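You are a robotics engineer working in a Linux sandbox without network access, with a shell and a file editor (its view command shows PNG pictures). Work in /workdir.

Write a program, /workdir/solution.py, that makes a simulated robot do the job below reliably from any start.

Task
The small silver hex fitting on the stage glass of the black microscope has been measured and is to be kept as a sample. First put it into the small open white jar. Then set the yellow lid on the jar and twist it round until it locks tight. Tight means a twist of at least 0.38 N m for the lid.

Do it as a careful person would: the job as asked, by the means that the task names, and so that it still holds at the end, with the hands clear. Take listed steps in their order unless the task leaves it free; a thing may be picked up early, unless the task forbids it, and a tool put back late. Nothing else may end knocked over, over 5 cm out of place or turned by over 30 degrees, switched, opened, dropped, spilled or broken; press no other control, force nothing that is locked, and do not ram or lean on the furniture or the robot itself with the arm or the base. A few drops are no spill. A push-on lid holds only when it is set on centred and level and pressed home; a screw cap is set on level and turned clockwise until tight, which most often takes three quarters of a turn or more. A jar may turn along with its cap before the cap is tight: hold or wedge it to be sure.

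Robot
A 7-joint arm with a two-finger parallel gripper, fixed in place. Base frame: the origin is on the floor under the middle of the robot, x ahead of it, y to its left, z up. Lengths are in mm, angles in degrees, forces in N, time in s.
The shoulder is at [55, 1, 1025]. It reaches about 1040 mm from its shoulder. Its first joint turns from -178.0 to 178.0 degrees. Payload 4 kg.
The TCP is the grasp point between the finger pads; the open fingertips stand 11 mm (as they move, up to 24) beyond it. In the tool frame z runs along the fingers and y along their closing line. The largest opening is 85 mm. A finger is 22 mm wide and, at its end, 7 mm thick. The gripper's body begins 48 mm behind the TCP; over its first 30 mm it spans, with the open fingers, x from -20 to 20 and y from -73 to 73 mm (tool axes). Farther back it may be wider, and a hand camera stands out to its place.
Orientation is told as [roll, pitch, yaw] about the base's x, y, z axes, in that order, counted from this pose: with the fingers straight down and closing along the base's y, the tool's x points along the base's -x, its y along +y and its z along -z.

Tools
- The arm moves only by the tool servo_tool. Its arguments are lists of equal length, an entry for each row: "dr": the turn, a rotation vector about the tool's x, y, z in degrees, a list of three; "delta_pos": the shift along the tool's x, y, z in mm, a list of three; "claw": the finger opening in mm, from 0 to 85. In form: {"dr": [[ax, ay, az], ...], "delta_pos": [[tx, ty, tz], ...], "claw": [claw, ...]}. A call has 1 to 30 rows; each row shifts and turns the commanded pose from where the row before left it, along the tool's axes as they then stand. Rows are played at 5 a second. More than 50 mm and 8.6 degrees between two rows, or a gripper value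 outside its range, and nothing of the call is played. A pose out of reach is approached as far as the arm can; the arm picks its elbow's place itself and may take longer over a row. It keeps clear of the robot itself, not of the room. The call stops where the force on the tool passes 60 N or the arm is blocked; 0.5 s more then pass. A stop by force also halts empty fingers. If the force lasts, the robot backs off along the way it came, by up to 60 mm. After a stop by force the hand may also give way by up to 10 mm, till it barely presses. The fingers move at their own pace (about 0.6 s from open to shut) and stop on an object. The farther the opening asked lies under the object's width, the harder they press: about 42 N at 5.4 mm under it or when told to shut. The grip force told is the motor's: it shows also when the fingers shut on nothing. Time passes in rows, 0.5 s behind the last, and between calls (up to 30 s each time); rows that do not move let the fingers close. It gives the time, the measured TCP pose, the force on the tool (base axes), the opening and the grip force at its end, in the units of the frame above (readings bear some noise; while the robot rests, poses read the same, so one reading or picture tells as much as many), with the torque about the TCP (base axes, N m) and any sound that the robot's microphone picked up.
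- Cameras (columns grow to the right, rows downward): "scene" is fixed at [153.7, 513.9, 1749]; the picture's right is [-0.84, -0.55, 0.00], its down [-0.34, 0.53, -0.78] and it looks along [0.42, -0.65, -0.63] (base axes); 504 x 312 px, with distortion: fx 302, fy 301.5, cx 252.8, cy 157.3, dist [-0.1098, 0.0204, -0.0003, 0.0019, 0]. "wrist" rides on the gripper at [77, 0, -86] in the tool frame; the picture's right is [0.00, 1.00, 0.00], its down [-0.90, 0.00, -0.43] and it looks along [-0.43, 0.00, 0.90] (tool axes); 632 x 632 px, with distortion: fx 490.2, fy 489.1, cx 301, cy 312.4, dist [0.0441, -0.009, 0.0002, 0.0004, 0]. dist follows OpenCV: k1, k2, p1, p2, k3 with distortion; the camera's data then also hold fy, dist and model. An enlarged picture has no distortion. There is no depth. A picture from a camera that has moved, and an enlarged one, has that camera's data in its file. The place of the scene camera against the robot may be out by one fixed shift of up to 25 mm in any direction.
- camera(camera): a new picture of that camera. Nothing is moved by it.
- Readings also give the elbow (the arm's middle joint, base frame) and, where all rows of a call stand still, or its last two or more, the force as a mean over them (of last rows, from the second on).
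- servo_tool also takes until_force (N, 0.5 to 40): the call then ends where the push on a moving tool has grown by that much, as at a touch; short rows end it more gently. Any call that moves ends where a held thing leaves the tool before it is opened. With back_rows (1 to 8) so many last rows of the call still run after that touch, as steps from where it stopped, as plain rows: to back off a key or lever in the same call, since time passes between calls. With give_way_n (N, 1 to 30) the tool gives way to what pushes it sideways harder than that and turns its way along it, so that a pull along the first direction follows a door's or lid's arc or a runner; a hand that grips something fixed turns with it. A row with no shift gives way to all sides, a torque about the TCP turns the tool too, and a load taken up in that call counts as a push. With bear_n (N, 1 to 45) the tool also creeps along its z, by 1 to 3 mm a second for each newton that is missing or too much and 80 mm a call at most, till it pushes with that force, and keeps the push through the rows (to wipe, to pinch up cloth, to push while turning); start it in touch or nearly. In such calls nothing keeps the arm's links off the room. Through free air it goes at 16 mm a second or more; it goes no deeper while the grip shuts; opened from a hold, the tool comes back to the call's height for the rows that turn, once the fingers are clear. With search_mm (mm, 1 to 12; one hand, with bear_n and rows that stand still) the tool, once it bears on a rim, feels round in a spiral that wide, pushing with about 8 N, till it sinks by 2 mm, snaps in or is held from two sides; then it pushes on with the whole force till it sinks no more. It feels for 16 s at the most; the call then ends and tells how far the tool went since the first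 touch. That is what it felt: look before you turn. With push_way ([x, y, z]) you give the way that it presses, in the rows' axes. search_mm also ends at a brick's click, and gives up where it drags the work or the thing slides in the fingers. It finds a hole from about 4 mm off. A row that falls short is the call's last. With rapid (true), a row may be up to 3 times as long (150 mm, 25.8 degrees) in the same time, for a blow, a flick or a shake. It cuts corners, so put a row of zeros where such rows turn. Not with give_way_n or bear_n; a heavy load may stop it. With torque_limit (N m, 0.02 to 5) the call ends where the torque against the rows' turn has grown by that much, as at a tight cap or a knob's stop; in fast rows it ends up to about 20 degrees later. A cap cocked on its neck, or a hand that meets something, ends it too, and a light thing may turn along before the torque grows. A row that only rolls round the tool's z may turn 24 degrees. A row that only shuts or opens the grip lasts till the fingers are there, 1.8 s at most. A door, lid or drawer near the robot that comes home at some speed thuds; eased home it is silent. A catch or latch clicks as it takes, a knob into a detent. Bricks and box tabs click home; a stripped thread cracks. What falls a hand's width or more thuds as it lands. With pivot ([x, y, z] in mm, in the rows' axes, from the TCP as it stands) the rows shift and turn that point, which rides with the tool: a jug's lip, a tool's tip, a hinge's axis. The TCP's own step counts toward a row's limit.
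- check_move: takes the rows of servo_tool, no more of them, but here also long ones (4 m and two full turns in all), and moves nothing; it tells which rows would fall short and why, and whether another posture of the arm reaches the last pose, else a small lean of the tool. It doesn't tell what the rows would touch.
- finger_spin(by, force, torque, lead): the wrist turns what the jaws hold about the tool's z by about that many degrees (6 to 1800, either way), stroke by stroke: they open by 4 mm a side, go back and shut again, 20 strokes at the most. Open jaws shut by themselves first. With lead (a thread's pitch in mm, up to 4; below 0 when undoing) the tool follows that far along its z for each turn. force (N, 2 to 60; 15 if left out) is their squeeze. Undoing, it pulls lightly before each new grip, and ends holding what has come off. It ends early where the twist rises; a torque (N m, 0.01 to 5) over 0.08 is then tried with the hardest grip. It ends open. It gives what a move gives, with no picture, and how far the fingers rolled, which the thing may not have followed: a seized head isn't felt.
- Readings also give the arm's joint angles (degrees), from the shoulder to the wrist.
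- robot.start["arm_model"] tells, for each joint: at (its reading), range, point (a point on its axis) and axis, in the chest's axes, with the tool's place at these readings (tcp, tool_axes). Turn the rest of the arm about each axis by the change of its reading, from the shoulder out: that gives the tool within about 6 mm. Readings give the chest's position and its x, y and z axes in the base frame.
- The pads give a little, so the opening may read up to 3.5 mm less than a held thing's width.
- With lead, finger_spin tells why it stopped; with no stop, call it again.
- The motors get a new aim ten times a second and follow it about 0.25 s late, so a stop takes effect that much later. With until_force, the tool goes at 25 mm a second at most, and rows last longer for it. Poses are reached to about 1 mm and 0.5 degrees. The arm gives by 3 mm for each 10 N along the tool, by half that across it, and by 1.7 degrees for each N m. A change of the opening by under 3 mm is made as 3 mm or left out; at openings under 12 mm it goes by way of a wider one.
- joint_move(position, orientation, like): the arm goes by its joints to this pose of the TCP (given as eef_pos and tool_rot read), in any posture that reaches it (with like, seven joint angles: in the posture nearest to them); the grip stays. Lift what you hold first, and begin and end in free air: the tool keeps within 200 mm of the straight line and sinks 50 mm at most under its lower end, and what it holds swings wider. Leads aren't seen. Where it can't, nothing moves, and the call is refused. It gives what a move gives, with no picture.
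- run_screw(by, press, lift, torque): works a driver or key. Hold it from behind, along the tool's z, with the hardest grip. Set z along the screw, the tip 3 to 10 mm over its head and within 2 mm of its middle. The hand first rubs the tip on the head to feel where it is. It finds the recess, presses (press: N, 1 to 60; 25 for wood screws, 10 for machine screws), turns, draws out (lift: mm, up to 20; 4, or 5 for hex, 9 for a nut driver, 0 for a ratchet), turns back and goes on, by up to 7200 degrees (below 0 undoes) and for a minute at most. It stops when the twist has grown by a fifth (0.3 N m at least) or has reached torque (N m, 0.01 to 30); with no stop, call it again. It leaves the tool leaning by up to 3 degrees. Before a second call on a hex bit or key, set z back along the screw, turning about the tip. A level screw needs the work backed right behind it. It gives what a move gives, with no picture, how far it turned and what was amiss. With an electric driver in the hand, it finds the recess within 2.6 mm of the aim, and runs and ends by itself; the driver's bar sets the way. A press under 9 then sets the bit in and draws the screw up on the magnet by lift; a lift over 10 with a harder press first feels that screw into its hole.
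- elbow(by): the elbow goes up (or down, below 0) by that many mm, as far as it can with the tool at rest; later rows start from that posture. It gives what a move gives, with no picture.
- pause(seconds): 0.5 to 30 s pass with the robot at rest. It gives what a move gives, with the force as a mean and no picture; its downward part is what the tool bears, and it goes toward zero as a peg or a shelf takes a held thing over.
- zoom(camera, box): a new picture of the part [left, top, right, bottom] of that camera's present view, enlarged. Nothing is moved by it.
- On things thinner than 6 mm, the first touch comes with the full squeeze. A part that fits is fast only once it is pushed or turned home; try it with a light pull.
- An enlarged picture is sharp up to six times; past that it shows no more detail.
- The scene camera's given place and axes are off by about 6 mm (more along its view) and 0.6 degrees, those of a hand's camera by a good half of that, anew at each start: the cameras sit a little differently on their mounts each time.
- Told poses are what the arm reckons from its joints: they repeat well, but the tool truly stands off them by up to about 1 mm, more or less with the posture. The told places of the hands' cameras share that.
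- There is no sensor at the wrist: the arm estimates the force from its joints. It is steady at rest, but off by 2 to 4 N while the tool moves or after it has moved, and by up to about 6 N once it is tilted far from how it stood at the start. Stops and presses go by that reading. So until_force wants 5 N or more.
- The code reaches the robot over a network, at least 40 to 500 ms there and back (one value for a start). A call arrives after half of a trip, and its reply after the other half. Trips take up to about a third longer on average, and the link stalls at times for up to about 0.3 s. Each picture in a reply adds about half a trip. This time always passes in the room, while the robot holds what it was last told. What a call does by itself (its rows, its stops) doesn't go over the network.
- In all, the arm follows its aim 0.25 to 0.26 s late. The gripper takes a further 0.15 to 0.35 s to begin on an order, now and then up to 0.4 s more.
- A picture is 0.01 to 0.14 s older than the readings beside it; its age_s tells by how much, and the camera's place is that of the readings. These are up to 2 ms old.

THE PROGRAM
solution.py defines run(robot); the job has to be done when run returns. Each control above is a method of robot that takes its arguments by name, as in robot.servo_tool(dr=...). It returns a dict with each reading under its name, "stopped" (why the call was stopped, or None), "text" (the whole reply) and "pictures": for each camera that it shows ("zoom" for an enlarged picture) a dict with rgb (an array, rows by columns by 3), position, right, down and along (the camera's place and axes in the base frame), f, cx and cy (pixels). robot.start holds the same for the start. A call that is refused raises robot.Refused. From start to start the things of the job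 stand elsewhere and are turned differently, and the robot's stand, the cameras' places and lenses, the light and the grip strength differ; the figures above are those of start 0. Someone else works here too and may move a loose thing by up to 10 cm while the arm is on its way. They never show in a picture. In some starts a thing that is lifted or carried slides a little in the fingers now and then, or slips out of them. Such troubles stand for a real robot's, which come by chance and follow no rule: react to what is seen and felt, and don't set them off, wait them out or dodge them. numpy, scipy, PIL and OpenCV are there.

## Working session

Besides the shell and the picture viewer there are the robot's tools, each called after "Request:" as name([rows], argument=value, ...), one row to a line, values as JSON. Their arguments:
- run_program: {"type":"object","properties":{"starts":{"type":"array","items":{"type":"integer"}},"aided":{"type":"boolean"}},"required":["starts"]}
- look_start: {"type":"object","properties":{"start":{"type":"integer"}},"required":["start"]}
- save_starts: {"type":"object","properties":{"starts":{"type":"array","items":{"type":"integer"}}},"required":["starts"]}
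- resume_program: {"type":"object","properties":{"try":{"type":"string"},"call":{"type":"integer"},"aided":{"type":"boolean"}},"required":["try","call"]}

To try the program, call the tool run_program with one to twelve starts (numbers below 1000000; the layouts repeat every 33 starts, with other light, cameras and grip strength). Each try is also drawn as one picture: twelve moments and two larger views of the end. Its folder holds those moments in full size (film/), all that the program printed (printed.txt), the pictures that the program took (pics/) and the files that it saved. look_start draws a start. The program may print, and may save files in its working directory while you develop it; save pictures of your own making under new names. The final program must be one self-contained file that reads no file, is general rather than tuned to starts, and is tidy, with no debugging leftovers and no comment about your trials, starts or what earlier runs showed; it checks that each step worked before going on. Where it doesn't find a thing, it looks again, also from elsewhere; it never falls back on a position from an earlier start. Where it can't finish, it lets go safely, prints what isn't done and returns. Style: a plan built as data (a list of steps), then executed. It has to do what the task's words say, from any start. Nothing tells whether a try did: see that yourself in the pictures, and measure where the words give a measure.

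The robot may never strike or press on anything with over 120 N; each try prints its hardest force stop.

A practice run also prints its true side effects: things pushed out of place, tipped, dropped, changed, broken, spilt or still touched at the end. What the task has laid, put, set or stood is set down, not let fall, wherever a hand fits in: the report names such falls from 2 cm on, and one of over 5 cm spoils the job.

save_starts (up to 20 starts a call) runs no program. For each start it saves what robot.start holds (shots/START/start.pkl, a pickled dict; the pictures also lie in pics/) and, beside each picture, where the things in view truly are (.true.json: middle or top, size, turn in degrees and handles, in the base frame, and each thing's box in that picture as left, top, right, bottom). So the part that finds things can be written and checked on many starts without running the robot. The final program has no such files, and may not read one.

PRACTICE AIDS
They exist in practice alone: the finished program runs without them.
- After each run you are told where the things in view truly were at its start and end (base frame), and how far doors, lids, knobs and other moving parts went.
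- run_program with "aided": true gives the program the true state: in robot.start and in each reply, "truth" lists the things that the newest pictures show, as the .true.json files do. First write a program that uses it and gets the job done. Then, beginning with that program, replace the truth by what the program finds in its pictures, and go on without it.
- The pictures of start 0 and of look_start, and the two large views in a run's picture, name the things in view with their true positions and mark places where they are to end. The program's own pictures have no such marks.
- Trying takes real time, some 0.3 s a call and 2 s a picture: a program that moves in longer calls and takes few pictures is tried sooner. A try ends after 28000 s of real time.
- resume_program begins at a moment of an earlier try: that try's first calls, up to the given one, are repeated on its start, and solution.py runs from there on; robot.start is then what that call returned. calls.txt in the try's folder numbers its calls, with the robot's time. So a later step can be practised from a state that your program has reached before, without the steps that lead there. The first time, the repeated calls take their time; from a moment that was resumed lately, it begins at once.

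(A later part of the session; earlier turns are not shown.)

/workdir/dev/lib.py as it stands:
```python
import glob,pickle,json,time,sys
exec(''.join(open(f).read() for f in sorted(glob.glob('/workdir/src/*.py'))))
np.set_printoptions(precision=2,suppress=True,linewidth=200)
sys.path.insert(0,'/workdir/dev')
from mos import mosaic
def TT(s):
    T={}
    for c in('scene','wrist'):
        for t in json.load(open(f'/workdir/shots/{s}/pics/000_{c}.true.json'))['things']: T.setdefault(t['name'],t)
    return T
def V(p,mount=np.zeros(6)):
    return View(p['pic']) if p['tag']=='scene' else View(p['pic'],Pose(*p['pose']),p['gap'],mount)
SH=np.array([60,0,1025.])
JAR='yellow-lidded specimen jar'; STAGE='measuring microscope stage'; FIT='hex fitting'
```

```bash
cd /workdir && cat src/d_job.py
```

```text
def hand_at(point, heading, tilt, beyond):
    """The pose that has this point between the fingers, so far beyond the TCP."""
    R = tool(heading, tilt)
    return Pose(point - beyond * R[:, 2], R)


def drawn_back(pose, back, up=0.0):
    return shifted(pose, UP * up - toward(heading_of(pose.R)) * back)


class Rover:
    """Gets the hand about the microscope, and looks."""

    def __init__(self, robot):
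        self.robot, self.arm = robot, Arm(robot)
        self.kinematics = self.arm.kinematics
        self.site, self.mount = None, np.zeros(6)

    def look(self):
        self.arm.rest()
        return View(self.robot.camera(camera="wrist")["pictures"]["wrist"], self.arm.pose, self.arm.gap, self.mount)

    def azimuth(self, point):
        return bearing(point - self.kinematics.shoulder)

    def merit(self, poses, opening, floor=-np.inf, jar=None):
        """Up to 1 where these poses are easy for the arm and leave room round the hand; below 0 where they fail."""
        ease = min(map(self.kinematics.ease, poses))
        return ease if ease < 0 else min(ease, (self.site.clearance(poses, opening, floor, jar) - 3) / 17)

    def best(self, plans, opening, floor=-np.inf, jar=None):
        """The best of these plans, each a cost and a list of poses."""
        rated = [(self.merit(poses, opening, floor, jar), cost, poses) for cost, poses in plans]
        rated = [(merit - cost, poses) for merit, cost, poses in rated if merit > 0]
        if not rated:
            raise Setback("there is no room for the hand")
        return max(rated, key=lambda plan: plan[0])[1]

    def vantage(self, target, distance, aside=0, tilt=20):
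        """A pose that aims the camera at the target, from about this side and tilt."""
        plans = []
        for turn, lean in itertools.product(range(-60, 61, 15), range(-20, 31, 10)):
            R = tool(self.azimuth(target) + aside + turn, tilt + lean)
            pose = Pose(target - R @ (CAMERA + distance * CAMERA_AIM), R)
            plans.append((0.004 * abs(turn) + 0.012 * abs(lean), [pose]))
        return self.best(plans, 85, CLUTTER_Z + 15)[0]

    def hub(self, azimuth, tilt=55):
        """A pose near the robot and high up, clear of the room wherever the microscope stands."""
        return Pose(at(self.kinematics.shoulder + toward(azimuth) * 370, 1300), tool(azimuth, tilt))

    def aloft(self, pose):
        """The pose lifted above the stage and drawn away from the lens."""
        out = at(pose.p - self.site.origin, 0)
        return Pose(at(self.site.origin + unit(out) * max(np.linalg.norm(out), 260), max(pose.p[2], 1220)), pose.R)

    def is_clear(self, poses):
        """Whether the hand has room on this way, or as much as at its ends."""
        opening = round(self.arm.gap)
        ends = self.site.clearance([poses[0], poses[-1]], opening, CLUTTER_Z)
        return self.site.clearance(poses, opening, CLUTTER_Z) > min(25, ends - 3)

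    def can_swing(self, start, end):
        """Whether turning the joints evenly takes the hand on a clear and fairly straight way."""
        path = self.kinematics.path(start, end)
        points = np.array([pose.p for pose in path])
        line = np.linspace(points[0], points[-1], 50)
        stray = np.linalg.norm(points[:, None] - line, axis=-1).min(1).max()
        return stray < 150 and points[:, 2].min() > line[:, 2].min() - 30 and self.is_clear(path)

    def go(self, goal):
        """Bring the empty hand to a pose in free air by the joints, round the microscope."""
        here = self.arm.pose
        up, over = self.aloft(here), self.aloft(goal)
        hubs = [self.hub(self.azimuth(pose.p)) for pose in (here, goal)]
        for route in ([goal], [over, goal], [up, goal], [up, over, goal], [up, hubs[1], goal],
                      [up, hubs[0], over, goal], [up, *hubs, over, goal]):
            postures = [self.arm.joints] + [self.kinematics.posture(pose) for pose in route]
            if all(map(self.kinematics.reaches, route)) and all(map(self.can_swing, postures, postures[1:])):
                for pose in route:
                    self.arm.swing(pose)
                return
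        raise Setback("there is no clear way for the arm")

    def carry(self, goal):
        """Take what the hand holds to a pose in free air on straight lines, round the microscope."""
        here = self.arm.pose
        top = max(here.p[2], goal.p[2])
        above = [Pose(at(pose.p, top), pose.R) for pose in (here, goal)]
        for route in ([goal], above + [goal], [self.aloft(here), self.aloft(goal), goal]):
            if self.is_clear(along([here] + route, 20, 8)) and self.arm.can_reach(route):
                return self.arm.move(*route)
        raise Setback("there is no clear way for the hand")

    def views(self, targets, distance, tilt):
        """Pictures of one target after the other, and then of each from other sides."""
        for aside, target in itertools.product((-25, 35, -80), targets):
            try:
                self.go(self.vantage(target, distance, aside, tilt))
            except Setback:
                continue
            yield self.look(), target

    def search_counter(self, name, find, guess):
        """Look for a thing where it was last seen, then all over the counter."""
        spots = [self.site.point(x, y, COUNTER_Z) for x, y in COUNTER_SPOTS]
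        for view, spot in self.views(spots if guess is None else [guess] + spots, 260, 15):
            found = find(view, spot, 220)
            if found is not None:
                return found
        raise Setback(f"the {name} is not to be seen")


def find_loose_lid(view, near, reach):
    return find_lid(view, near, reach, COUNTER_Z + LID_H)


def find_capped_jar(view, near, reach):
    lid = find_lid(view, near, reach, CAPPED_Z)
    return None if lid is None else at(lid, RIM_Z)


class Job(Rover):
    """The steps of the job, and what is known of the things."""

    def __init__(self, robot):
        super().__init__(robot)
        self.jar = self.jar_home = self.lid = None
        self.capped = False
        self.held = None

    def find_microscope(self):
        self.arm.move(Pose(at(self.arm.pose.p, max(self.arm.pose.p[2], 1200)), self.arm.pose.R))
        shoulder = self.kinematics.shoulder
        for azimuth in (-15, -55, 25, 65, -95, -35, 5, 45):
            self.arm.swing(self.hub(azimuth, 65))
            first = find_glass(self.look(), shoulder)
            if not first:
                continue
            dip = np.degrees(np.arctan2(1410 - GLASS_Z, apart(first.origin, shoulder) - 330))
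            self.arm.swing(self.hub(self.azimuth(first.origin), np.clip(108 - dip, 50, 75)))
            second = find_glass(self.look(), shoulder)
            if second and apart(first.origin, second.origin) < 60:
                self.site = second
                return
        raise Setback("the microscope is not to be seen")

    def survey_counter(self):
        """Calibrate the wrist camera on the counter's grain, and find the jar and the lid."""
        centre, views = self.site.point(*COUNTER_SPOTS[0], COUNTER_Z), []
        for distance, aside, tilt in ((390, 0, 50), (300, -60, 35), (260, 0, 0), (300, 60, 15), (300, -110, 10)):
            try:
                self.go(self.vantage(centre, distance, aside, tilt))
                views.append(self.look())
            except Setback:
                continue
        mount = mount_error(views, centre)
        if mount is None:
            raise Setback("the views of the counter do not agree")
        self.mount = mount

        def first_seen(find):
            return next((found for found in (find(view, centre, 280) for view in views[::-1]) if found is not None), None)

        self.lid, self.jar = first_seen(find_loose_lid), first_seen(find_jar)
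        if self.lid is None:
            self.lid = self.search_counter("lid", find_loose_lid, None)
        if self.jar is None:
            self.jar = self.search_counter("jar", find_jar, None)

    # Holding things

    def take(self, thing, narrowest, widest, name):
        """Shut the fingers on a thing with this pose; they push it to the middle between them."""
        self.arm.grip(0)
        if not narrowest < self.arm.gap < widest:
            raise Setback(f"the fingers did not shut on the {name}")
        across = self.arm.pose.R[:, 1]
        self.hold(shifted(thing, across * (across @ (self.arm.pose.p - thing.p))))

    def hold(self, thing):
        self.held = (self.arm.pose, thing)

    @property
    def thing(self):
        """The pose of what the hand holds."""
        return moved_with(self.arm.pose, *self.held)

    def release(self, opening):
        self.arm.unload()
        self.arm.grip(opening)
        self.held = None

    # The jar

    def spot_jar(self, view):
        """Update the jar's place from a view; tells whether it stands about where it was thought to."""
        find = find_capped_jar if self.capped else find_jar
        found = find(view, self.jar, 20)
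        if found is None:
            found = find(view, self.jar, 130)
        if found is None:
            self.jar = self.search_counter("jar", find, self.jar)
            return False
        shift, self.jar = apart(found, self.jar), found
        return shift < 12

    def side_holds(self, place, heading):
        """Plans to bring the jar to this place from above or take it there, by its top, about this heading."""
        for skew in range(15, 136, 10):
            pose = hand_at(at(place, SIDE_GRIP_Z), self.site.yaw - 90 + skew, SIDE_TILT, 14)
            cost = 0.004 * abs(wrap(heading_of(pose.R) - heading))
            yield cost, [drawn_back(pose, 60, 60), drawn_back(pose, 60), shifted(pose, UP * LIFT), pose]

    def take_jar(self):
        heading = self.site.yaw - 90 + SIDE_SKEW
        for _ in range(4):
            above, behind, _, grasp = self.best(self.side_holds(self.jar, heading), 66)
            self.arm.claw = 66
            if np.linalg.norm(self.arm.pose.p - behind.p) > 70:
                self.go(above)
                if not self.spot_jar(self.look()):
                    continue
            self.arm.move(behind, until_force=10)
            if self.spot_jar(self.look()):
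                break
            self.arm.move(shifted(self.arm.pose, UP * 60))
        else:
            raise Setback("the jar does not stay in its place")
        if self.jar_home is None:
            self.jar_home = self.jar
        self.arm.settle(hand_at(at(self.jar, SIDE_GRIP_Z), heading_of(grasp.R), SIDE_TILT, 14), until_force=10)
        self.take(Pose(at(self.jar, SIDE_GRIP_Z), np.eye(3)), 38, 50, "jar")

    def bring_jar(self, pose):
        """Carry the jar low over the counter until it hangs just above this pose's place."""
        self.arm.move(shifted(self.arm.pose, UP * LIFT), shifted(pose, UP * LIFT), shifted(pose, UP * 4), step=20)

    def set_jar_down(self):
        if not self.arm.feel(-UP * 14):
            raise Setback("the jar did not come to stand")
        self.jar = at(self.thing.p, RIM_Z)
        self.release(62)

    def move_jar(self, place):
        self.take_jar()
        self.bring_jar(self.best(self.side_holds(place, heading_of(self.arm.pose.R)), 66)[-1])
        self.set_jar_down()
        self.arm.move(drawn_back(self.arm.pose, 60), drawn_back(self.arm.pose, 60, 60))
        if not self.spot_jar(self.look()):
            raise Setback("the jar does not stand where it was set")

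    def room_to_turn(self, place):
        """The merit of turning the hand round and round above a jar at this place."""
        poses = [Pose(at(place, z), tool(self.azimuth(place) + turn)) for turn in range(0, 360, 30) for z in (982, 1030)]
        return min(self.merit(poses[:2], 62), (self.site.clearance(poses, 62) - 3) / 17)

    def make_room(self):
        """Stand the jar where the hand can turn above it, if it cannot where it stands."""
        if self.room_to_turn(self.jar) > 0.3:
            return
        places = [self.site.point(x, y, RIM_Z) for x in range(-215, -60, 25) for y in range(260, 420, 25)]

        def worth(place):
            way = np.linspace(self.jar, place, 12)
            free = min(apart(point, self.lid) for point in way)
            return min(self.room_to_turn(place), (free - 55) / 60) - 0.001 * apart(place, self.jar)

        self.move_jar(max(places, key=worth))

    # The fitting

    def find_fitting(self):
        glass = at(self.site.origin, GLASS_Z)
        self.arm.claw = 85
        for view, _ in self.views([glass], 280, 65):
            site = find_glass(view, self.kinematics.shoulder)
            if site and apart(site.origin, glass) < 30 and abs(wrap(site.yaw - self.site.yaw)) < 10:
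                self.site = site
            for reach in (95, 200):
                fitting = find_standing_fitting(view, glass, reach)
                if fitting:
                    return fitting
        raise Setback("the fitting is not to be seen")

    def drop_plans(self, start, tilt):
        """Plans to go from this pose to the jar's mouth with the fitting."""
        for turn in range(-60, 91, 15):
            mouth = hand_at(self.jar + UP * (GRIP_ON_STUB - SINK), heading_of(start.R) + turn, tilt, 15)
            sight = drawn_back(mouth, 90, 30)
            over = Pose(at(sight.p, start.p[2]), sight.R)
            cost = 0.002 * abs(turn) + 0.01 * max(0, COUNTER_EDGE + 20 - self.site.local(sight.p)[0])
            yield cost, along([start, over, sight], 70, 20) + [over, sight, mouth]

    def take_fitting(self):
        fitting = self.find_fitting()
        self.arm.claw = 45
        for _ in range(4):
            stub, plans = fitting.p + UP * GRIP_ON_STUB, []
            for aside, tilt in itertools.product(range(-90, 61, 10), range(50, 76, 5)):
                grasp = hand_at(stub, self.azimuth(stub) + aside, tilt, 15)
                poses = [drawn_back(grasp, 130, 30), drawn_back(grasp, 50, 5), shifted(grasp, UP * 12), grasp]
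                plans.append((0.002 * abs(aside + 50) + 0.5 * (aside > 0) + 0.01 * abs(tilt - 62), poses))
            standby, behind, _, grasp = self.best(plans, 45)
            self.go(standby)
            self.arm.move(behind)
            seen = find_standing_fitting(self.look(), fitting.p, 12)
            if seen:
                break
            self.arm.move(standby)
            fitting = self.find_fitting()
        else:
            raise Setback("the fitting does not stay in its place")
        self.arm.settle(shifted(grasp, seen.p - fitting.p), until_force=8)
        self.take(seen, 17, 24, "fitting")
        self.hold(find_standing_fitting(self.look(), seen.p, 4) or seen)
        self.arm.move(shifted(self.arm.pose, UP * 12))
        self.see_fitting(self.look())

    def see_fitting(self, view):
        fitting = find_held_fitting(view, self.thing) if self.arm.gap > 15 else None
        if fitting is None:
            raise Setback("the fitting is not between the fingers")
        self.hold(fitting)

    def bottle_fitting(self):
        self.take_fitting()
        tilt = np.degrees(np.arccos(-self.arm.pose.R[2, 2]))
        self.arm.move(drawn_back(self.arm.pose, 70, 12))
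        for _ in range(4):
            over, sight, _ = self.best(self.drop_plans(self.arm.pose, tilt), 22)[-3:]
            self.arm.move(over, sight)
            view = self.look()
            self.see_fitting(view)
            if not self.spot_jar(view):
                continue
            self.arm.move(standing(self.arm.pose, self.thing, self.jar + UP * 12))
            view = self.look()
            self.see_fitting(view)
            self.arm.settle(standing(self.arm.pose, self.thing, self.jar + UP * 4))
            if jar_shows(view, self.jar) and self.arm.feel(-UP * 34) and self.thing.p[2] < RIM_Z - SINK:
                break
            self.arm.move(Pose(at(self.arm.pose.p, sight.p[2]), self.arm.pose.R))
        else:
            raise Setback("the fitting does not go into the jar's mouth")
        self.arm.play([self.arm.pose] * 5, bear_n=8, push_way=(self.arm.pose.R.T @ -UP).tolist())
        self.arm.grip(32)
        self.held = None
        self.look()
        self.arm.move(shifted(self.arm.pose, UP * 70), step=10)
        self.arm.claw = 62
        self.go(self.vantage(at(self.jar, COUNTER_Z), 230, 0, 0))
        self.spot_jar(self.look())

    # The lid

    def upright_plans(self, place, z, heading):
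        """Plans to come down on a place with the fingers straight down, having seen it from just beside."""
        for turn in range(-150, 151, 15):
            pose = Pose(at(place, z), tool(self.azimuth(place) + turn))
            cost = 0.002 * abs(wrap(heading_of(pose.R) - heading))
            yield cost, [Pose(at(drawn_back(pose, 45).p, 1030), pose.R), pose]

    def take_lid(self):
        self.arm.claw = 62
        for _ in range(4):
            plans = self.upright_plans(self.lid, LID_GRIP_Z, self.azimuth(self.lid))
            sight, grasp = self.best(plans, 62, jar=self.jar)
            self.go(sight)
            seen = find_loose_lid(self.look(), self.lid, 130)
            if seen is not None and apart(seen, self.lid) < 12:
                break
            self.lid = self.search_counter("lid", find_loose_lid, self.lid) if seen is None else seen
        else:
            raise Setback("the lid does not stay in its place")
        self.lid = seen
        self.arm.move(Pose(at(seen, 975), grasp.R))
        self.arm.settle(Pose(at(seen, LID_GRIP_Z), grasp.R), until_force=8)
        self.take(Pose(seen, np.eye(3)), 43, 50, "lid")
        self.arm.move(Pose(at(seen, 1030), grasp.R))

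    def see_lid(self, view):
        lid = find_held_lid(view, self.thing) if self.arm.gap > 40 else None
        if lid is None:
            raise Setback("the lid is not between the fingers")
        self.hold(lid)

    def set_lid_on(self):
        self.take_lid()
        for _ in range(4):
            self.carry(self.best(self.upright_plans(self.jar, 985, heading_of(self.arm.pose.R)), 48)[0])
            view = self.look()
            self.see_lid(view)
            if not self.spot_jar(view):
                continue
            self.arm.move(standing(self.arm.pose, self.thing, self.jar + UP * (LID_H / 2 + 12)))
            self.see_lid(self.look())
            self.arm.settle(standing(self.arm.pose, self.thing, self.jar + UP * (LID_H / 2 + 3)))
            touched = self.arm.feel(-UP * 20)
            if touched and self.thing.p[2] > RIM_Z + 2:
                self.arm.play([self.arm.pose] * 3, bear_n=10, search_mm=3)
            if touched and self.thing.p[2] < RIM_Z + 2:
                self.capped = True
                return
            self.arm.move(shifted(self.arm.pose, UP * 30))
        raise Setback("the lid does not go over the jar's neck")

    def roll(self, degrees, **options):
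        """Turn the tool clockwise about its own axis."""
        start, rows = self.arm.pose, int(abs(degrees) / 15) + 1
        return self.arm.play([Pose(start.p, start.R @ turned(UP * degrees * k / rows)) for k in range(1, rows + 1)],
                             **options)

    def run_lid_down(self):
        total = 0
        while True:
            stroke = min(self.arm.joints[6] + 160, THREAD - total)
            self.roll(stroke, bear_n=THREAD_PUSH)
            total += stroke
            self.jar = at(self.arm.pose.p, RIM_Z)
            self.release(62)
            if total >= THREAD:
                break
            self.roll(-min(160 - self.arm.joints[6], THREAD - total + 5))
            self.arm.settle(Pose(at(self.jar, CAP_GRIP_Z), tool(heading_of(self.arm.pose.R))))
            self.take(Pose(self.jar, np.eye(3)), 43, 50, "lid")
        self.arm.move(shifted(self.arm.pose, UP * 70))

    def edge_axes(self):
        """At the place on the lid's edge where the fingers bear: the level ways outward and clockwise."""
        heading = self.site.yaw + 90 - EDGE_SIDE
        return toward(heading), toward(heading - 90)

    def edge_plans(self, jar):
        """Plans to lay the side of the shut fingers on the lid's edge, halfway between its top and its wall."""
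        out, ahead = self.edge_axes()
        normal, slope = unit(out + UP), unit(out - UP)
        for slant in range(5, 41, 5):
            z = turned(normal * slant * np.sign(np.cross(ahead, slope) @ normal)) @ ahead
            R = np.column_stack([normal, np.cross(z, normal), z])
            touch = Pose(at(jar, CAPPED_Z) + out * LID_R - R @ (-11, 0, 13) - ahead * 4, R)
            yield 0.01 * abs(slant - 15), [shifted(touch, normal * 60), shifted(touch, ahead * 12), touch]

    def wedge_plans(self):
        """Plans to stand the jar against the side of the microscope's base: beside it and touching it."""
        for x, skew in itertools.product(range(-100, 1, 10), (SIDE_SKEW - 10, SIDE_SKEW)):
            places = [self.site.point(x, BASE_SIDE + JAR_R + off, SIDE_GRIP_Z) for off in (20, 0)]
            poses = [hand_at(place, self.site.yaw - 90 + skew, SIDE_TILT, 14) for place in places]
            edge = max(self.merit(edge_poses, 0) for _, edge_poses in self.edge_plans(places[1]))
            yield 0.003 * abs(x + 80) + 0.005 * abs(skew - SIDE_SKEW) - edge, poses

    def wedge_jar(self):
        self.take_jar()
        self.bring_jar(self.best(self.wedge_plans(), 0)[0])
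        if not self.arm.feel(-self.site.axes[:, 1] * 34):
            raise Setback("the jar does not meet the base")
        self.set_jar_down()
        self.arm.move(drawn_back(self.arm.pose, 60), drawn_back(self.arm.pose, 60, 40))
        self.spot_jar(self.look())

    def twist(self):
        """Press the jar by its lid's edge into the corner between the counter and the base, and push that edge
        round; tells the twist that it took."""
        arm, (out, ahead) = self.arm, self.edge_axes()
        off, _, touch = self.best(self.edge_plans(self.jar), 0)
        arm.claw = 0
        self.go(off)
        arm.settle(shifted(touch, touch.R[:, 0] * 8), until_force=8)
        arm.rest()
        tare, pushes = arm.force, []
        if not arm.feel(-touch.R[:, 0] * 16):
            raise Setback("the fingers did not meet the lid's edge")
        start = arm.pose.p
        for share in (0.3, 0.55, 0.8) + (1,) * 12:
            force = arm.force - tare
            pushes.append(-force @ ahead)
            load = share * np.sqrt((EDGE_FORCE ** 2 - min(pushes[-1] + 3, 30) ** 2) / 2)
            step = (out * (force @ out - load) + UP * (force[2] - load)) * 0.4 + ahead * 3
            if (arm.pose.p - start) @ ahead > 14 or arm.play(between(arm.pose, shifted(arm.pose, step), 3, 7)):
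                break
            self.probe(force @ out, force[2], pushes[-1], (arm.pose.p - start) @ ahead)
        arm.unload()
        arm.move(shifted(arm.pose, touch.R[:, 0] * 10))
        arm.rest()
        self.probe(*((arm.force - tare) @ np.column_stack([out, UP, -ahead])), 0)
        arm.move(shifted(arm.pose, touch.R[:, 0] * 50))
        return max(pushes) * LID_R / 1000

    def probe(self, *values):
        pass

    def tighten_lid(self):
        for _ in range(2):
            print("twist", self.twist())
            self.arm.claw = 66
            self.go(self.best(self.side_holds(self.jar, self.site.yaw - 90 + SIDE_SKEW), 66)[0])
            self.spot_jar(self.look())

    def put_jar_back(self):
        x, y, _ = self.site.local(self.jar_home)
        self.move_jar(self.site.point(max(x, COUNTER_EDGE + 42), max(y, BASE_SIDE + JAR_R + 14), RIM_Z))

    def let_go(self):
        """Set down what the hand holds, open it and lift it clear."""
        self.arm.unload()
        if self.held and self.arm.gap > 15:
            self.arm.feel(-UP * 300)
        self.release(min(85, self.arm.gap + 16))
        self.arm.play(between(self.arm.pose, drawn_back(self.arm.pose, 30, 30), 10, 7), until_force=15)


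Step = namedtuple("Step", "name action")

PLAN = [
    Step("find the microscope", Job.find_microscope),
    Step("find the jar and the lid", Job.survey_counter),
    Step("make room round the jar", Job.make_room),
    Step("put the fitting into the jar", Job.bottle_fitting),
    Step("set the lid on the jar", Job.set_lid_on),
    Step("run the lid down its thread", Job.run_lid_down),
    Step("wedge the jar", Job.wedge_jar),
    Step("twist the lid tight", Job.tighten_lid),
    Step("put the jar back", Job.put_jar_back),
]


def run(robot):
    job = Job(robot)
    for done, step in enumerate(PLAN):
        for _ in range(ATTEMPTS):
            try:
                step.action(job)
                break
            except (Setback, robot.Refused) as setback:
                print(f"{step.name}: {setback}")
                job.let_go()
        else:
            print("Not done: " + "; ".join(left.name for left in PLAN[done:]))
            return
    print("The fitting is in the jar and the lid is tight.")
```

```bash
cd /workdir && cat dev/x5.py dev/harness.py dev/res.py dev/mk.sh dev/g.sh dev/l.sh
```

```text
ALPHA, SLOPE, GAM, DOWN, WALL, ALONG = 60, 30, 30, 45, 28, 10
SEQ = [(5,13,26),(8,19,38),(8,23,45),(5,23,45),(2,23,45),(-1,23,45),(-4,22,45)]
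def experiment(j):
    arm, axes, site = j.arm, j.site.axes, j.site
    arm.claw = 0
    out, ahead = toward(site.yaw + 90 - ALPHA), toward(site.yaw - ALPHA)
    s, c = np.sin(np.radians(SLOPE)), np.cos(np.radians(SLOPE))
    n, slope = out * s + UP * c, out * c - UP * s
    z = ahead * np.cos(np.radians(GAM)) + slope * np.sin(np.radians(GAM))
    R = np.column_stack([n, np.cross(z, n), z]); c = np.array([-11, 0, 9.])
    x, y, _ = site.local(j.jar); jar = site.point(x, y - 2, CAPPED_Z)
    spot = jar + LID_R * out
    touch = Pose(spot - R @ c, R); off = shifted(touch, n * 40)
    print('# merit', j.merit([touch, off], 0), j.kinematics.ease(touch), 'z', z @ axes, 'jar', jar, site.local(jar), 'yaw', site.yaw)
    j.go(off); arm.grip(0)
    arm.settle(shifted(touch, n * 6), until_force=8); arm.rest()
    rec = []
    for k in range(4):
        arm.move(shifted(touch, n * (7 - 2 * (k % 2)))); rec.append(np.r_[arm.force, arm.torque])
    tare, ttare = np.split(np.mean(rec, 0), 2)
    def rows(shift, count, down, **kw):
        opts = dict(bear_n=down, push_way=(arm.pose.R.T @ -UP).tolist()) if down else {}
        arm.reading = j.robot.servo_tool(dr=[[0, 0, 0]] * count, delta_pos=[(arm.pose.R.T @ axes @ shift / count).tolist()] * count, claw=[0] * count, **opts, **kw)
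        P = arm.pose.p + arm.pose.R @ c; F = arm.force - tare
        M = (arm.torque - ttare) * 1000; Q = arm.pose.p + np.cross(F, M) / (F @ F); Q = Q + F * (CAPPED_Z - Q[2]) / F[2]
        print('# F', F @ axes, 'P', (P - jar) @ axes, 'Q', ((Q - jar) @ axes)[:2], 'tq', round(np.cross(P - jar, F)[2] / 1000, 2), 'wr', round((M[2] + np.cross(arm.pose.p - jar, F)[2]) / 1000, 2), shift[:2]); j.probe()
        if arm.reading['stopped']: raise Setback(arm.reading['stopped'])
        return F @ axes
    arm.feel(-n * 14); print('# touch', (arm.pose.p + arm.pose.R @ c - spot) @ n)
    F = rows(np.array([-2, -6, -6.]), 3, 0)
    total = np.array([-2, -6, 0.])
    try:
        for fx, fy, fz in SEQ:
            step = np.array([(F[0] - fx) * 1.0, (F[1] - fy) * 0.9, 0]); total += step
            F = rows(step, 3, fz)
        rows(-total * 0.8, 3, 8)
    except Setback as e: print('#', e)
    arm.unload(); arm.move(shifted(arm.pose, n * 15)); j.probe()
    arm.claw = 66
PLAN[:] = PLAN[:[p.name for p in PLAN].index("twist the lid tight")] + [Step("twist the lid tight", experiment)]
ATTEMPTS = 1


import pickle, sys, time, traceback
_run = run
ATTEMPTS = 3
def run(robot):
    sys.stdout = open('log.txt', 'w', buffering=1)
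    np.set_printoptions(precision=1, suppress=True, linewidth=220)
    pics, T, G = [], {}, globals()
    short = {'hex fitting': 'fit', 'yellow-lidded specimen jar': 'jar', 'lid': 'lid'}
    def who(n=3):
        return '<'.join(f.name for f in traceback.extract_stack()[::-1] if f.name not in ('who', 'call', 'look', 'play', '<genexpr>', 'wrapped', 'run', '<module>', '_run_code', '_run_module_as_main'))[:70]
    def note(r):
        for t in r.get('truth') or []: T[t['name']] = t
    def truth(r):
        out = []
        d = {short[t['name']]: t for t in r.get('truth') or [] if t['name'] in short}
        for n, t in d.items(): out.append(f"{n}{[int(v) for v in t['centre']]}y{t.get('yaw'):.0f}t{t.get('tilt')}")
        if 'jar' in d and 'lid' in d and d['lid']['centre'][2] > 950: out.append(f"REL {wrap(d['lid']['yaw'] - d['jar']['yaw']):.0f}")
        return ' '.join(out)
    note(robot.start); print('start', truth(robot.start))
    class Spy:
        start, Refused, n = robot.start, robot.Refused, 0
        def __getattr__(s, name):
            def call(**kw):
                Spy.n += 1
                try: r = getattr(robot, name)(**kw)
                except robot.Refused as e:
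                    print(Spy.n, name, 'REFUSED', str(e)[:150], who()); raise
                if name == 'check_move':
                    if 'would fall short' in r: print(Spy.n, 'check_move SHORT', r['text'][:200].replace('\n', ' '), who())
                elif name == 'zoom': pass
                elif name == 'camera':
                    note(r); print(Spy.n, f'PIC {len(pics)}', who(), '|', truth(r))
                    pics.append(dict(tag=who(), pic=r['pictures'][kw['camera']], pose=tuple(job[0].arm.pose), truth=r.get('truth'), gap=job[0].arm.gap, mount=job[0].mount if job else None, finds=[]))
                else:
                    R = Rotation.from_euler('xyz', r['tool_rot'], degrees=True).as_matrix() @ TOOL_AT_ZERO
                    extra = [l for l in r['text'].split('\n') if l.split(':')[0] not in ('t', 'eef_pos', 'tool_rot', 'wrist_force', 'mean force', 'ft_torque', 'finger_gap', 'finger_force', 'joint angles', 'elbow', 'chest position', 'chest axes', "joints allow a turn about the tool's z of")]
                    print(Spy.n, f"t{r['t']:.0f}", name[:5], '<'.join(who().split('<')[:3]), np.array(r['eef_pos']), f"h{heading_of(R):.1f} t{np.degrees(np.arccos(np.clip(-R[2,2],-1,1))):.1f} r{np.degrees(R[2,1]):.1f}", 'F', np.array(r['wrist_force']), 'Tz', r['ft_torque'][2], 'g', r['finger_gap'], r['finger_force'], 'q', np.round(r['joint angles']).astype(int), ' '.join(extra)[:130])
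                return r
            return call
    def spy(name):
        f = G[name]
        def wrapped(view, *a):
            t = time.process_time(); r = f(view, *a); v = view[0] if isinstance(view, list) else view
            s = r if not isinstance(r, (Pose, Site)) else (r.origin, round(r.yaw, 1)) if isinstance(r, Site) else (r.p, 'axis', np.degrees(r.R[:2, 2]))
            print('   ', name, s, [round(float(x), 2) for x in getattr(v, 'debug', ())], f'{time.process_time() - t:.1f}s')
            if pics: pics[-1]['finds'].append((name, tuple(r) if isinstance(r, Pose) else (r.origin, r.yaw) if isinstance(r, Site) else r, [tuple(x) if isinstance(x, Pose) else x for x in a]))
            return r
        G[name] = wrapped
    for name in [n for n in G if n.startswith('find_') and n not in ('find_loose_lid', 'find_capped_jar')] + ['mount_error', 'jar_shows']: spy(name)
    job = []; init = Job.__init__
    def keep(self, r): init(self, r); job.append(self)
    Job.__init__ = keep
    def probe(self, *v):
        if 'truth' in robot.start:
            Spy.n += 1; print('# probe', np.array(v), truth(robot.camera(camera='wrist')))
        else: print('# probe', np.array(v))
    Job.probe = probe
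    def plain(v):
        if isinstance(v, Pose): return ('Pose', v.p, v.R)
        if isinstance(v, Site): return ('Site', v.origin, v.yaw)
        if isinstance(v, tuple): return ('tuple',) + tuple(map(plain, v))
        return v
    def fancy(v):
        if isinstance(v, tuple): return Pose(*v[1:]) if v[0] == 'Pose' else Site(*v[1:]) if v[0] == 'Site' else tuple(map(fancy, v[1:]))
        return v
    states = {}
    def marked(step):
        def action(j):
            print('STEP', step.name, 'call', Spy.n)
            states[Spy.n] = dict(step=step.name, job={k: plain(v) for k, v in j.__dict__.items() if k not in ('robot', 'arm', 'kinematics')}, claw=j.arm.claw,
                start={**{k: Spy.start[k] for k in ('arm_model', 'chest position')}, **{k: v for k, v in j.arm.reading.items() if k not in ('pictures', 'truth')}})
            pickle.dump(states, open('states.pkl', 'wb'))
            step.action(j)
        return step._replace(action=action)
    PLAN[:] = map(marked, PLAN)
    if 'STATE' in G:
        import base64
        st = pickle.loads(base64.b64decode(STATE)); Spy.start = st['start']; Spy.n = st['n']
        del PLAN[:[p.name for p in PLAN].index(st['step'])]
        def keep(self, r):
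            init(self, r); job.append(self); self.arm.claw = st['claw']
            for k, v in st['job'].items(): setattr(self, k, fancy(v))
        Job.__init__ = keep
    try: _run(Spy())
    except Exception: traceback.print_exc(file=sys.stdout)
    finally: pickle.dump((pics, T), open('pics.pkl', 'wb'))
# res.py run call : build solution.py that resumes at the plan step that began after that call
import sys,pickle,glob,base64,subprocess
r=glob.glob(f'/workdir/runs/*{sys.argv[1]}')[-1]; S=pickle.load(open(r+'/states.pkl','rb'))
if len(sys.argv)<3: print({k:v['step'] for k,v in S.items()}); sys.exit()
st=S[int(sys.argv[2])]; st['n']=int(sys.argv[2])
open('/workdir/dev/state.py','w').write(f"\nSTATE = {base64.b64encode(pickle.dumps(st))!r}\n")
subprocess.run(['sh','/workdir/dev/mk.sh','dev/harness.py','dev/state.py']+sys.argv[3:])
cd /workdir; cat src/*.py "$@" > solution.py; python -m pyflakes solution.py 2>/dev/null; python -c "import ast;ast.parse(open('solution.py').read())"
grep -E "^#|Error|error:|^[a-z ]*: " $(ls -d /workdir/runs/*start$1 | tail -1)/log.txt | sed -E 's/fit\[[^]]*\]\S+ //; s/ +/ /g; s/\[ /[/g; s/lid\[[^]]*\]\S+//' | awk '/^# probe \[\]/{sub(/# probe \[\]/,""); printf " |%s", $0; next} {printf "\n%s", $0} END{print ""}' | cut -c1-${2:-200}
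# l.sh run [pattern]: compact log
f=$(ls -d /workdir/runs/*$1 | tail -1)/log.txt
grep -v " rest<" $f | sed -E 's/ q \[[^]]*\]//; s/stops so far: [0-9]+, the hardest at [0-9]+ N//; s/stopped in row [0-9]+: the force on the tool changed.*/TOUCH/; s/array//g; s/np.float64//; s/ +/ /g; s/\[ /[/g; s/(servo|joint) //; s/ \| / /' | grep -E "${2:-.}" | cut -c1-${3:-175}
```

```bash
cd /workdir && cat src/c_view.py
```

```text
class View:
    """A picture and its camera. For the wrist camera, mount is its error in the tool frame: shift and turn."""

    def __init__(self, picture, hand=None, gap=None, mount=np.zeros(6)):
        self.picture, self.hand, self.gap = picture, hand, gap
        self.focal = np.array([picture["f"], picture.get("fy", picture["f"])])
        self.middle = np.array([picture["cx"], picture["cy"]])
        self.lens = np.array(picture.get("dist", np.zeros(5)), float)
        self.remount(mount)
        rgb = picture["rgb"].astype(np.float32)
        self.light = np.log(rgb.mean(2) + 10)
        yellow = np.log((rgb[..., 1] + 10) / (rgb[..., 2] + 10))
        self.yellow = yellow - np.median(yellow)
        self.hidden = np.zeros(self.light.shape, np.float32)
        if hand is not None:
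            for part in finger_parts(gap):
                outline = cv2.convexHull(self.project(hand.p + part @ hand.R.T).clip(-3000, 3000).astype(np.int32))
                cv2.fillConvexPoly(self.hidden, outline, np.nan)

    def remount(self, mount):
        self.position = np.array(self.picture["position"], float)
        self.axes = np.column_stack([self.picture[name] for name in ("right", "down", "along")])
        if self.hand is not None:
            self.position = self.position + self.hand.R @ mount[:3]
            self.axes = turned(self.hand.R @ mount[3:]) @ self.axes

    def project(self, points):
        ray = (points - self.position) @ self.axes
        x, y = np.moveaxis(np.clip(ray[..., :2] / np.maximum(ray[..., 2:], 1e-3), -9, 9), -1, 0)
        k1, k2, p1, p2, _ = self.lens
        r2 = np.minimum(x * x + y * y, 1.6)
        gain = 1 + k1 * r2 + k2 * r2 * r2
        bent = np.stack([x * gain + 2 * p1 * x * y + p2 * (r2 + 2 * x * x),
                         y * gain + 2 * p2 * x * y + p1 * (r2 + 2 * y * y)], -1)
        return self.middle + self.focal * bent

    def on_level(self, pixels, z):
        """Where the rays of these pixels meet the level z."""
        flat = ((np.asarray(pixels, float) - self.middle) / self.focal).reshape(-1, 1, 2)
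        flat = cv2.undistortPoints(flat, np.eye(3), self.lens)[:, 0]
        rays = np.column_stack([flat, np.ones(len(flat))]) @ self.axes.T
        return self.position + rays * (z - self.position[2]) / rays[:, 2:]

    def sample(self, image, points):
        """The image's values at these points of the room; NaN where they are out of sight."""
        u, v = np.moveaxis(self.project(points), -1, 0)
        return map_coordinates(image + self.hidden, [v, u], order=1, cval=np.nan)


def average(values, least=0.5):
    """The mean along the last axis of what is in sight; NaN where too little of it is."""
    seen = np.isfinite(values)
    mean = np.where(seen, values, 0).sum(-1) / np.maximum(seen.sum(-1), 1)
    return np.where(seen.mean(-1) >= least, mean, np.nan)


def grid(centre, spans, steps):
    axes = [c + np.arange(-span, span + step / 2, step) for c, span, step in zip(centre, spans, steps)]
    return np.stack(np.meshgrid(*axes, indexing="ij"), -1)


def search(score, centre, spans, steps, refinements=0):
    """The best place on a grid, then on ever finer ones round it, and its score."""
    steps = np.array(steps, float)
    for _ in range(refinements + 1):
        places = grid(centre, spans, steps).reshape(-1, len(steps))
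        scores = np.concatenate([score(places[k:k + 4000]) for k in range(0, len(places), 4000)])
        scores = np.nan_to_num(scores, nan=-9.0)
        centre, spans, steps = places[scores.argmax()], steps, steps / 3
    return centre, float(scores.max())


def placed(shape, places):
    """Copies of a shape's points at places (x, y) or (x, y, yaw)."""
    yaw = np.radians(places[:, 2:3]) if places.shape[1] > 2 else np.zeros((len(places), 1))
    c, s, (x, y, z) = np.cos(yaw), np.sin(yaw), shape.T
    return np.stack([places[:, :1] + c * x - s * y, places[:, 1:2] + s * x + c * y, z + 0 * c], -1)


def square(half, z, count):
    along = np.linspace(-0.85, 0.85, count) * GLASS_HALF
    return np.array([p for a in along for side in (-half, half) for p in ((a, side, z), (side, a, z))])


def find_glass(view, shoulder):
    """The microscope's frame, from the light square of glass on the black stage; or None."""
    pane = at_level(grid((0, 0), (55, 55), (27.5, 27.5)), GLASS_Z)
    wings = at_level(grid((0, 0), (100, 195), (20, 15)), GLASS_Z)
    wings = wings[abs(wings[:, 1]) > 125]

    def light(shape, places):
        return view.sample(view.light, placed(shape, places))

    def contrast(places):
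        glass, black = light(pane, places), light(square(97, GLASS_Z, 6), places)
        spread = sum(average(abs(part - average(part)[:, None])) for part in (glass, black))
        return average(glass, 0.7) - average(black, 0.7) - 1.5 * spread

    def edges(width):
        inside, outside = square(GLASS_HALF - width, GLASS_Z, 12), square(GLASS_HALF + width, GLASS_Z, 12)
        return lambda places: average(np.clip(light(inside, places) - light(outside, places), -0.6, 0.6), 0.8)

    place, score = search(contrast, (*shoulder[:2], 0), (1000, 1000, 30), (20, 20, 30))
    place, _ = search(edges(8), place, (28, 28, 45), (4, 4, 3))
    place, sharpness = search(edges(2.5), place, (8, 8, 4), (1.6, 1.6, 1), 2)
    view.debug = (score, sharpness)
    if score < 0.25 or sharpness < 0.33:
        return None
    ahead = bearing(at(place, 0) - shoulder)
    ways = np.array([(*place[:2], ahead + wrap(place[2] + turn - ahead, 180)) for turn in (0, 90)])
    tone = np.nanmedian(light(square(97, GLASS_Z, 6), ways))
    unlike_stage = np.nan_to_num(average(np.minimum(abs(light(wings, ways) - tone), 0.7), 0.2), nan=0.3)
    view.debug += tuple(unlike_stage)
    way = ways[np.argmin(unlike_stage + 0.004 * abs(ways[:, 2] - ahead))]
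    return Site(way[:2], way[2])


def find_jar(view, near, reach):
    """The middle of the open jar's rim, from the white rim, the dark mouth and the orange band; or None."""
    facing = bearing(view.position - near)
    front = circle(1.0, 24)[np.cos(np.radians(np.arange(24) * 15 - facing)) > 0.2]

    def ring(image, radius, places, count=24):
        return view.sample(image, placed(circle(radius, count) + UP * RIM_Z, places))

    def looks(places):
        mouth = average(ring(view.light, 19.5, places)) - average(ring(view.light, 11, places, 8))
        band = average(view.sample(view.yellow, placed(front * 22.5 + UP * (RIM_Z - 14), places)))
        band = band - average(ring(view.yellow, 16, places, 8))
        return np.minimum(mouth, 2.5 * band)

    def rim(places):
        top = ring(view.light, 19.5, places, 60)
        return average(np.clip(2 * top - ring(view.light, 17.3, places, 60) - ring(view.light, 21.7, places, 60),
                               -0.8, 0.8), 0.3)

    place, score = search(looks, near[:2], (reach, reach), (2.5, 2.5))
    place, sharpness = search(rim, place, (5, 5), (0.8, 0.8), 2)
    view.debug = (score, sharpness)
    return at(place, RIM_Z) if score > 0.4 and sharpness > 0.25 else None


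def lid_outline(view, middles, axis, width):
    """How sharply yellow ends at the outline of a lid with this axis, for each of these middles."""
    across = unit(np.cross(axis, view.axes[:, 0]))
    out = circle(1.0, 48) @ np.array([across, np.cross(axis, across), axis])
    facing = out @ (view.position - middles.mean(0)) > LID_R
    edge = middles[:, None] + np.where(facing, -LID_H / 2, LID_H / 2)[:, None] * axis
    inside, outside = (view.sample(view.yellow, edge + out * (LID_R + d)) for d in (-width, width))
    return average(np.clip(inside - outside, -0.7, 0.7), 0.35)


def find_lid(view, near, reach, top):
    """The middle of the lid, lying level with its top at this height; or None."""
    def disc(places):
        inside = view.sample(view.yellow, placed(np.vstack([circle(17, 8), circle(7, 3)]) + UP * top, places))
        return average(np.minimum(inside, 0.8), 0.7)

    def outline(width):
        return lambda places: lid_outline(view, at_level(places, top - LID_H / 2), UP, width)

    place, yellow = search(disc, near[:2], (reach, reach), (5, 5))
    place, _ = search(outline(4), place, (20, 20), (2, 2))
    place, sharpness = search(outline(1.2), place, (4, 4), (0.8, 0.8), 2)
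    view.debug = (yellow, sharpness)
    return at(place, top - LID_H / 2) if yellow > 0.5 and sharpness > 0.2 else None


def fitting_edges(axes, sight):
    """Points on the edges of a fitting with these axes that are seen from this direction, and the ways across
    the edges; the points are counted from the middle of its foot."""
    sight = axes.T @ unit(sight)
    corners, side = circle(HEX_R, 6), unit(np.cross(UP, sight) + 1e-6) * STUB_R
    lines = [(corners[k - 1] + z * UP, corners[k] + z * UP) for k in range(6) for z in (0, HEX_H)]
    lines += [(corner, corner + HEX_H * UP) for corner in corners]
    lines += [(s * side + z * UP, s * side + (z + 9) * UP) for s in (-1, 1) for z in (HEX_H, HEX_H + 9)]
    points = [a + (b - a) * t for a, b in lines for t in (0.2, 0.4, 0.6, 0.8)]
    along = [b - a for a, b in lines for _ in range(4)]
    for radius, z, count in ((STUB_R - 0.3, FITTING_H, 24), (BORE_R, FITTING_H, 12), (STUB_R, HEX_H, 20),
                             (BORE_R, 0, 12)):
        points += list(circle(radius, count) + z * UP)
        along += list(np.cross(UP, circle(1, count)))
    points, across = np.array(points), np.cross(along, sight)
    ray = points[:, None] + np.arange(1, 36)[:, None] * sight
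    flats = (ray @ (circle(1, 12)[1::2]).T).max(-1)
    radius, z = np.hypot(ray[..., 0], ray[..., 1]), ray[..., 2]
    solid = (z > 0.2) & ((flats < 12.7) & (z < HEX_H - 0.2) | (radius < STUB_R - 0.5) & (z < FITTING_H - 0.2))
    seen = ~solid.any(1)
    across = across / np.maximum(np.linalg.norm(across, axis=1, keepdims=True), 1e-6)
    return points[seen] @ axes.T, across[seen] @ axes.T


def fitting_outline(view, feet, axes, width):
    """How sharp the picture is along the edges of a fitting with these axes, for each of these feet."""
    points, across = fitting_edges(axes, view.position - feet.mean(0))
    one, other = (view.sample(view.light, feet[:, None] + points + d * across) for d in (-width, width))
    return average(np.minimum(abs(one - other), 0.4), 0.4)


def fit_fitting(view, axes, foot, plane, reach, step, width, spins, refinements=0):
    """The best score and pose of a fitting, shifted from this foot in a plane and spun about its own axis."""
    fits = []
    for spin in spins:
        spun = axes @ turned(UP * spin)
        shift, score = search(lambda shifts: fitting_outline(view, foot + shifts @ plane, spun, width),
                              (0, 0), (reach, reach), (step, step), refinements)
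        fits.append((score, Pose(foot + shift @ plane, spun)))
    return max(fits, key=lambda fit: fit[0])


def find_standing_fitting(view, near, reach):
    """The pose of the fitting's foot, standing on the level of near; or None."""
    level = np.eye(3)[:2]
    _, pose = fit_fitting(view, np.eye(3), near, level, reach, 2.0, 1.6, (0, 30))
    score, pose = fit_fitting(view, np.eye(3), pose.p, level, 4, 0.8, 0.8, range(0, 60, 10), 1)
    view.debug = (score,)
    return pose if score > 0.15 else None


def find_held_fitting(view, expected):
    """The pose of the fitting between the fingers, where it may have slid or swung from the expected one."""
    hand, grip = view.hand, expected.p + expected.R[:, 2] * GRIP_ON_STUB
    plane, fits = hand.R[:, [0, 2]].T, []
    for swing in range(-30, 31, 5):
        axes = turned(hand.R[:, 1] * swing) @ expected.R
        for reach in (2, 10):
            score, pose = fit_fitting(view, axes, grip - axes[:, 2] * GRIP_ON_STUB, plane, reach, 1.0, 0.9, (0,))
            fits.append((score - 0.002 * abs(swing) - 0.003 * np.linalg.norm(pose.p - expected.p), pose))
    pose = max(fits, key=lambda fit: fit[0])[1]
    score, pose = fit_fitting(view, pose.R, pose.p, plane, 1.5, 0.5, 0.6, (-10, -5, 0, 5, 10))
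    view.debug = (score,)
    return pose if score > 0.12 else None


def find_held_lid(view, expected):
    """The pose of the lid's middle between the fingers, where it may have slid or swung; or None."""
    plane, fits = view.hand.R[:, [0, 2]].T, []
    for swing in range(-24, 25, 2):
        axes = turned(view.hand.R[:, 1] * swing) @ expected.R

        def outline(width):
            return lambda shifts: lid_outline(view, expected.p + shifts @ plane, axes[:, 2], width)

        shift, _ = search(outline(1.5), (0, 0), (12, 12), (1, 1))
        shift, score = search(outline(0.6), shift, (2, 2), (0.4, 0.4))
        fits.append((score - 0.01 * abs(swing) - 0.01 * np.linalg.norm(shift),
                     Pose(expected.p + shift @ plane, axes)))
    score, pose = max(fits, key=lambda fit: fit[0])
    view.debug = (score,)
    return pose if score > 0.2 else None


def jar_shows(view, rim):
    """Whether the jar's orange band shows where it would be with its rim there."""
    front = np.array([toward(bearing(view.position - rim) + a) for a in range(-40, 41, 5)])
    band = max(average(view.sample(view.yellow, rim + front * 22.5 - UP * drop), 0.2) for drop in range(10, 19))
    view.debug = (band,)
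    return band > 0.3


def mount_error(views, centre):
    """The wrist camera's error on its mount, from how the counter's grain shifts between the views; or None."""
    spots = grid(centre[:2], (200, 200), (1, 1))
    ground = at_level(spots, COUNTER_Z).reshape(*spots.shape[:2], 3)
    maps = [view.sample(view.light - cv2.GaussianBlur(view.light, (0, 0), 12), ground) for view in views]
    pairs = []
    for (i, first), (j, second) in itertools.combinations(enumerate(maps), 2):
        ours, theirs = [], []
        for r, c in itertools.product(range(32, 370, 24), repeat=2):
            patch, field = first[r - 16:r + 17, c - 16:c + 17], second[r - 30:r + 31, c - 30:c + 31]
            if np.isnan(patch).any() or np.isnan(field).any():
                continue
            match = cv2.matchTemplate(field, patch, cv2.TM_CCOEFF_NORMED)
            a, b = np.unravel_index(match.argmax(), match.shape)
            if match[a, b] > 0.7 and 0 < a < 28 and 0 < b < 28:
                shift = [(lo - hi) / (2 * (lo + hi - 2 * peak)) for lo, peak, hi in
                         (match[a - 1:a + 2, b], match[a, b - 1:b + 2])]
                ours.append(ground[r, c])
                theirs.append(ground[r, c] + (a - 14 + shift[0], b - 14 + shift[1], 0))
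        if len(ours) >= 8:
            pairs.append((views[i], views[i].project(np.array(ours)), views[j], views[j].project(np.array(theirs))))

    def misfit(mount):
        for view in views:
            view.remount(mount)
        gaps = [(a.on_level(u, COUNTER_Z) - b.on_level(v, COUNTER_Z))[:, :2].ravel() for a, u, b, v in pairs]
        return np.concatenate(gaps + [mount * (0.1, 0.1, 0.1, 1, 1, 1)])

    if len(pairs) < 3:
        return None
    fit = least_squares(misfit, np.zeros(6), loss="cauchy", f_scale=0.7, x_scale=(1, 1, 1, 0.2, 0.2, 0.2))
    views[0].debug = (len(pairs), len(fit.fun), np.median(abs(fit.fun)))
    return fit.x if np.median(abs(misfit(fit.x))) < 0.7 else None
```

```bash
cd /workdir && cat dev/lp7.py; sed -n '/def twist/,/def put_jar_back/p' dev/src_v1/d_job.py; ls runs | tail -20; cat runs/045_start4/printed.txt | tail; cat dev/lay4.py
```

```text
from lp6 import *
for rf,mf in ((18,.32),(22,.27)):
  E=env(rf,mf,.27)
  for Fy in (24,30,36,42):
    row=[]
    for al in (40,50,60,70,80):
        C,y,n0=geo(al,35,90,0); T,F,s=lp(C,y,n0,E,Fy=Fy,Fmax=57); row.append(f"{al}: {T:.2f} {F.round().astype(int)}")
    C,y,n0=geo(55,30,45,25); T,F,s=lp(C,y,n0,E,Fy=Fy,Fmax=57); row.append(f"two55: {T:.2f} {F.round().astype(int)}")
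    C,y,n0=geo(20,30,80,35); T,F,s=lp(C,y,n0,E,Fy=Fy,Fmax=57,axial=.09); row.append(f"tip20: {T:.2f} {F.round().astype(int)} {s:.0f}")
    print(rf,Fy,' | '.join(row))
    def twist(self):
        """Press the jar into the corner between the counter and the base and turn the lid; tells the twist."""
        arm, axes = self.arm, self.site.axes
        arm.rest()
        level, tare, twists = arm.pose.R, arm.force, []

        def press(share, turn):
            missing = WEDGE_FORCE * share - (arm.force - tare) @ axes
            R = arm.pose.R @ turned(0.8 * turn_between(arm.pose.R, turned(-UP * turn) @ level))
            lid = self.thing.p - axes @ (0.8 * missing * WEDGE_GIVE)
            goal = Pose(lid + R @ arm.pose.R.T @ (arm.pose.p - self.thing.p), R)
            if arm.play(between(arm.pose, goal, 4.0, 2.0) + [goal] * 2):
                raise Setback("the wedged jar pushed back too hard")
            return arm.torque[2] + np.cross(arm.pose.p - self.thing.p, arm.force - tare)[2] / 1000

        free = [press(0, 0)]
        if not (arm.feel(-axes[:, 1] * 36) and arm.feel(-UP * 12)):
            raise Setback("the jar does not bear on the base and the counter")
        for share in (0.35, 0.65, 0.95, 1, 1):
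            press(share, 0)
        sweep = STROKE[0] - STROKE[1]
        for turn in np.linspace(0, sweep, 6)[1:]:
            twists.append(press(1, turn))
        for share in (0.4, 0, 0):
            press(share, sweep)
        arm.move(shifted(arm.pose, axes @ (0, 22, 4)))
        free.append(press(0, sweep))
        return np.median(twists[-3:]) - np.mean(free)

    def tighten_lid(self):
        twists = []
        while len(twists) < 3:
            self.take_jar()
            self.bring_jar(self.best(self.wedge_holds(), 0)[0])
            twists.append(self.twist())
            self.set_jar_down()
            print("twist", twists)

    def put_jar_back(self):
037_start0
038_start0
039_start0
040_start0
041_start0
042_start0
043_start0
044_start4
045_start4
046_start4
047_start4
048_start4
049_start4
050_start4
051_start4
052_start0
053_start0
054_start4
055_start4
056_start4
exec(open('/workdir/dev/lib.py').read())
S=pickle.load(open('/workdir/dev/sites2.pkl','rb'))
def touch(site,x,ALPHA,SLOPE,gam):
    out, ahead = toward(site.yaw + 90 - ALPHA), toward(site.yaw - ALPHA)
    s, c = np.sin(np.radians(SLOPE)), np.cos(np.radians(SLOPE))
    n, slope = out * s + UP * c, out * c - UP * s
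    z = ahead * np.cos(np.radians(gam)) + slope * np.sin(np.radians(gam))
    R = np.column_stack([n, np.cross(z, n), z]); c = np.array([-11, 0, 9])
    p=Pose(site.point(x,206,CAPPED_Z)+LID_R*out-R@c,R)
    return [p,shifted(p,n*25),shifted(p,site.axes@(-5,-12,-3))]
L={}
for s,(o,yaw) in S.items():
    site=Site(o,yaw); k=Kinematics(pickle.load(open(f'/workdir/shots/{s}/start.pkl','rb')))
    L.setdefault(tuple(site.local(k.shoulder)[:2].round(-1)),(s,site,k))
site0=Site((0,0),0)
for al in (55,65):
  for SL in (20,30,40):
    for gam in (25,35,45,55):
        row=[]; ok=np.zeros(len(L),bool)
        for x in (-110,-80,-50,-20,10):
            cl=site0.clearance(touch(site0,x,al,SL,gam),0); fl=site0.clearance(touch(site0,x,al,SL,gam),0,COUNTER_Z)
            e=np.array([min(map(k.ease,touch(site,x,al,SL,gam))) for s,site,k in L.values()]); ok|=(e>0.15)&(fl>6)
            row.append(f"x{x}: cl{cl:3.0f}/{fl:3.0f} ok{sum(e>0.15):2d}")
        print(al,SL,gam,' | '.join(row),ok.sum())
```

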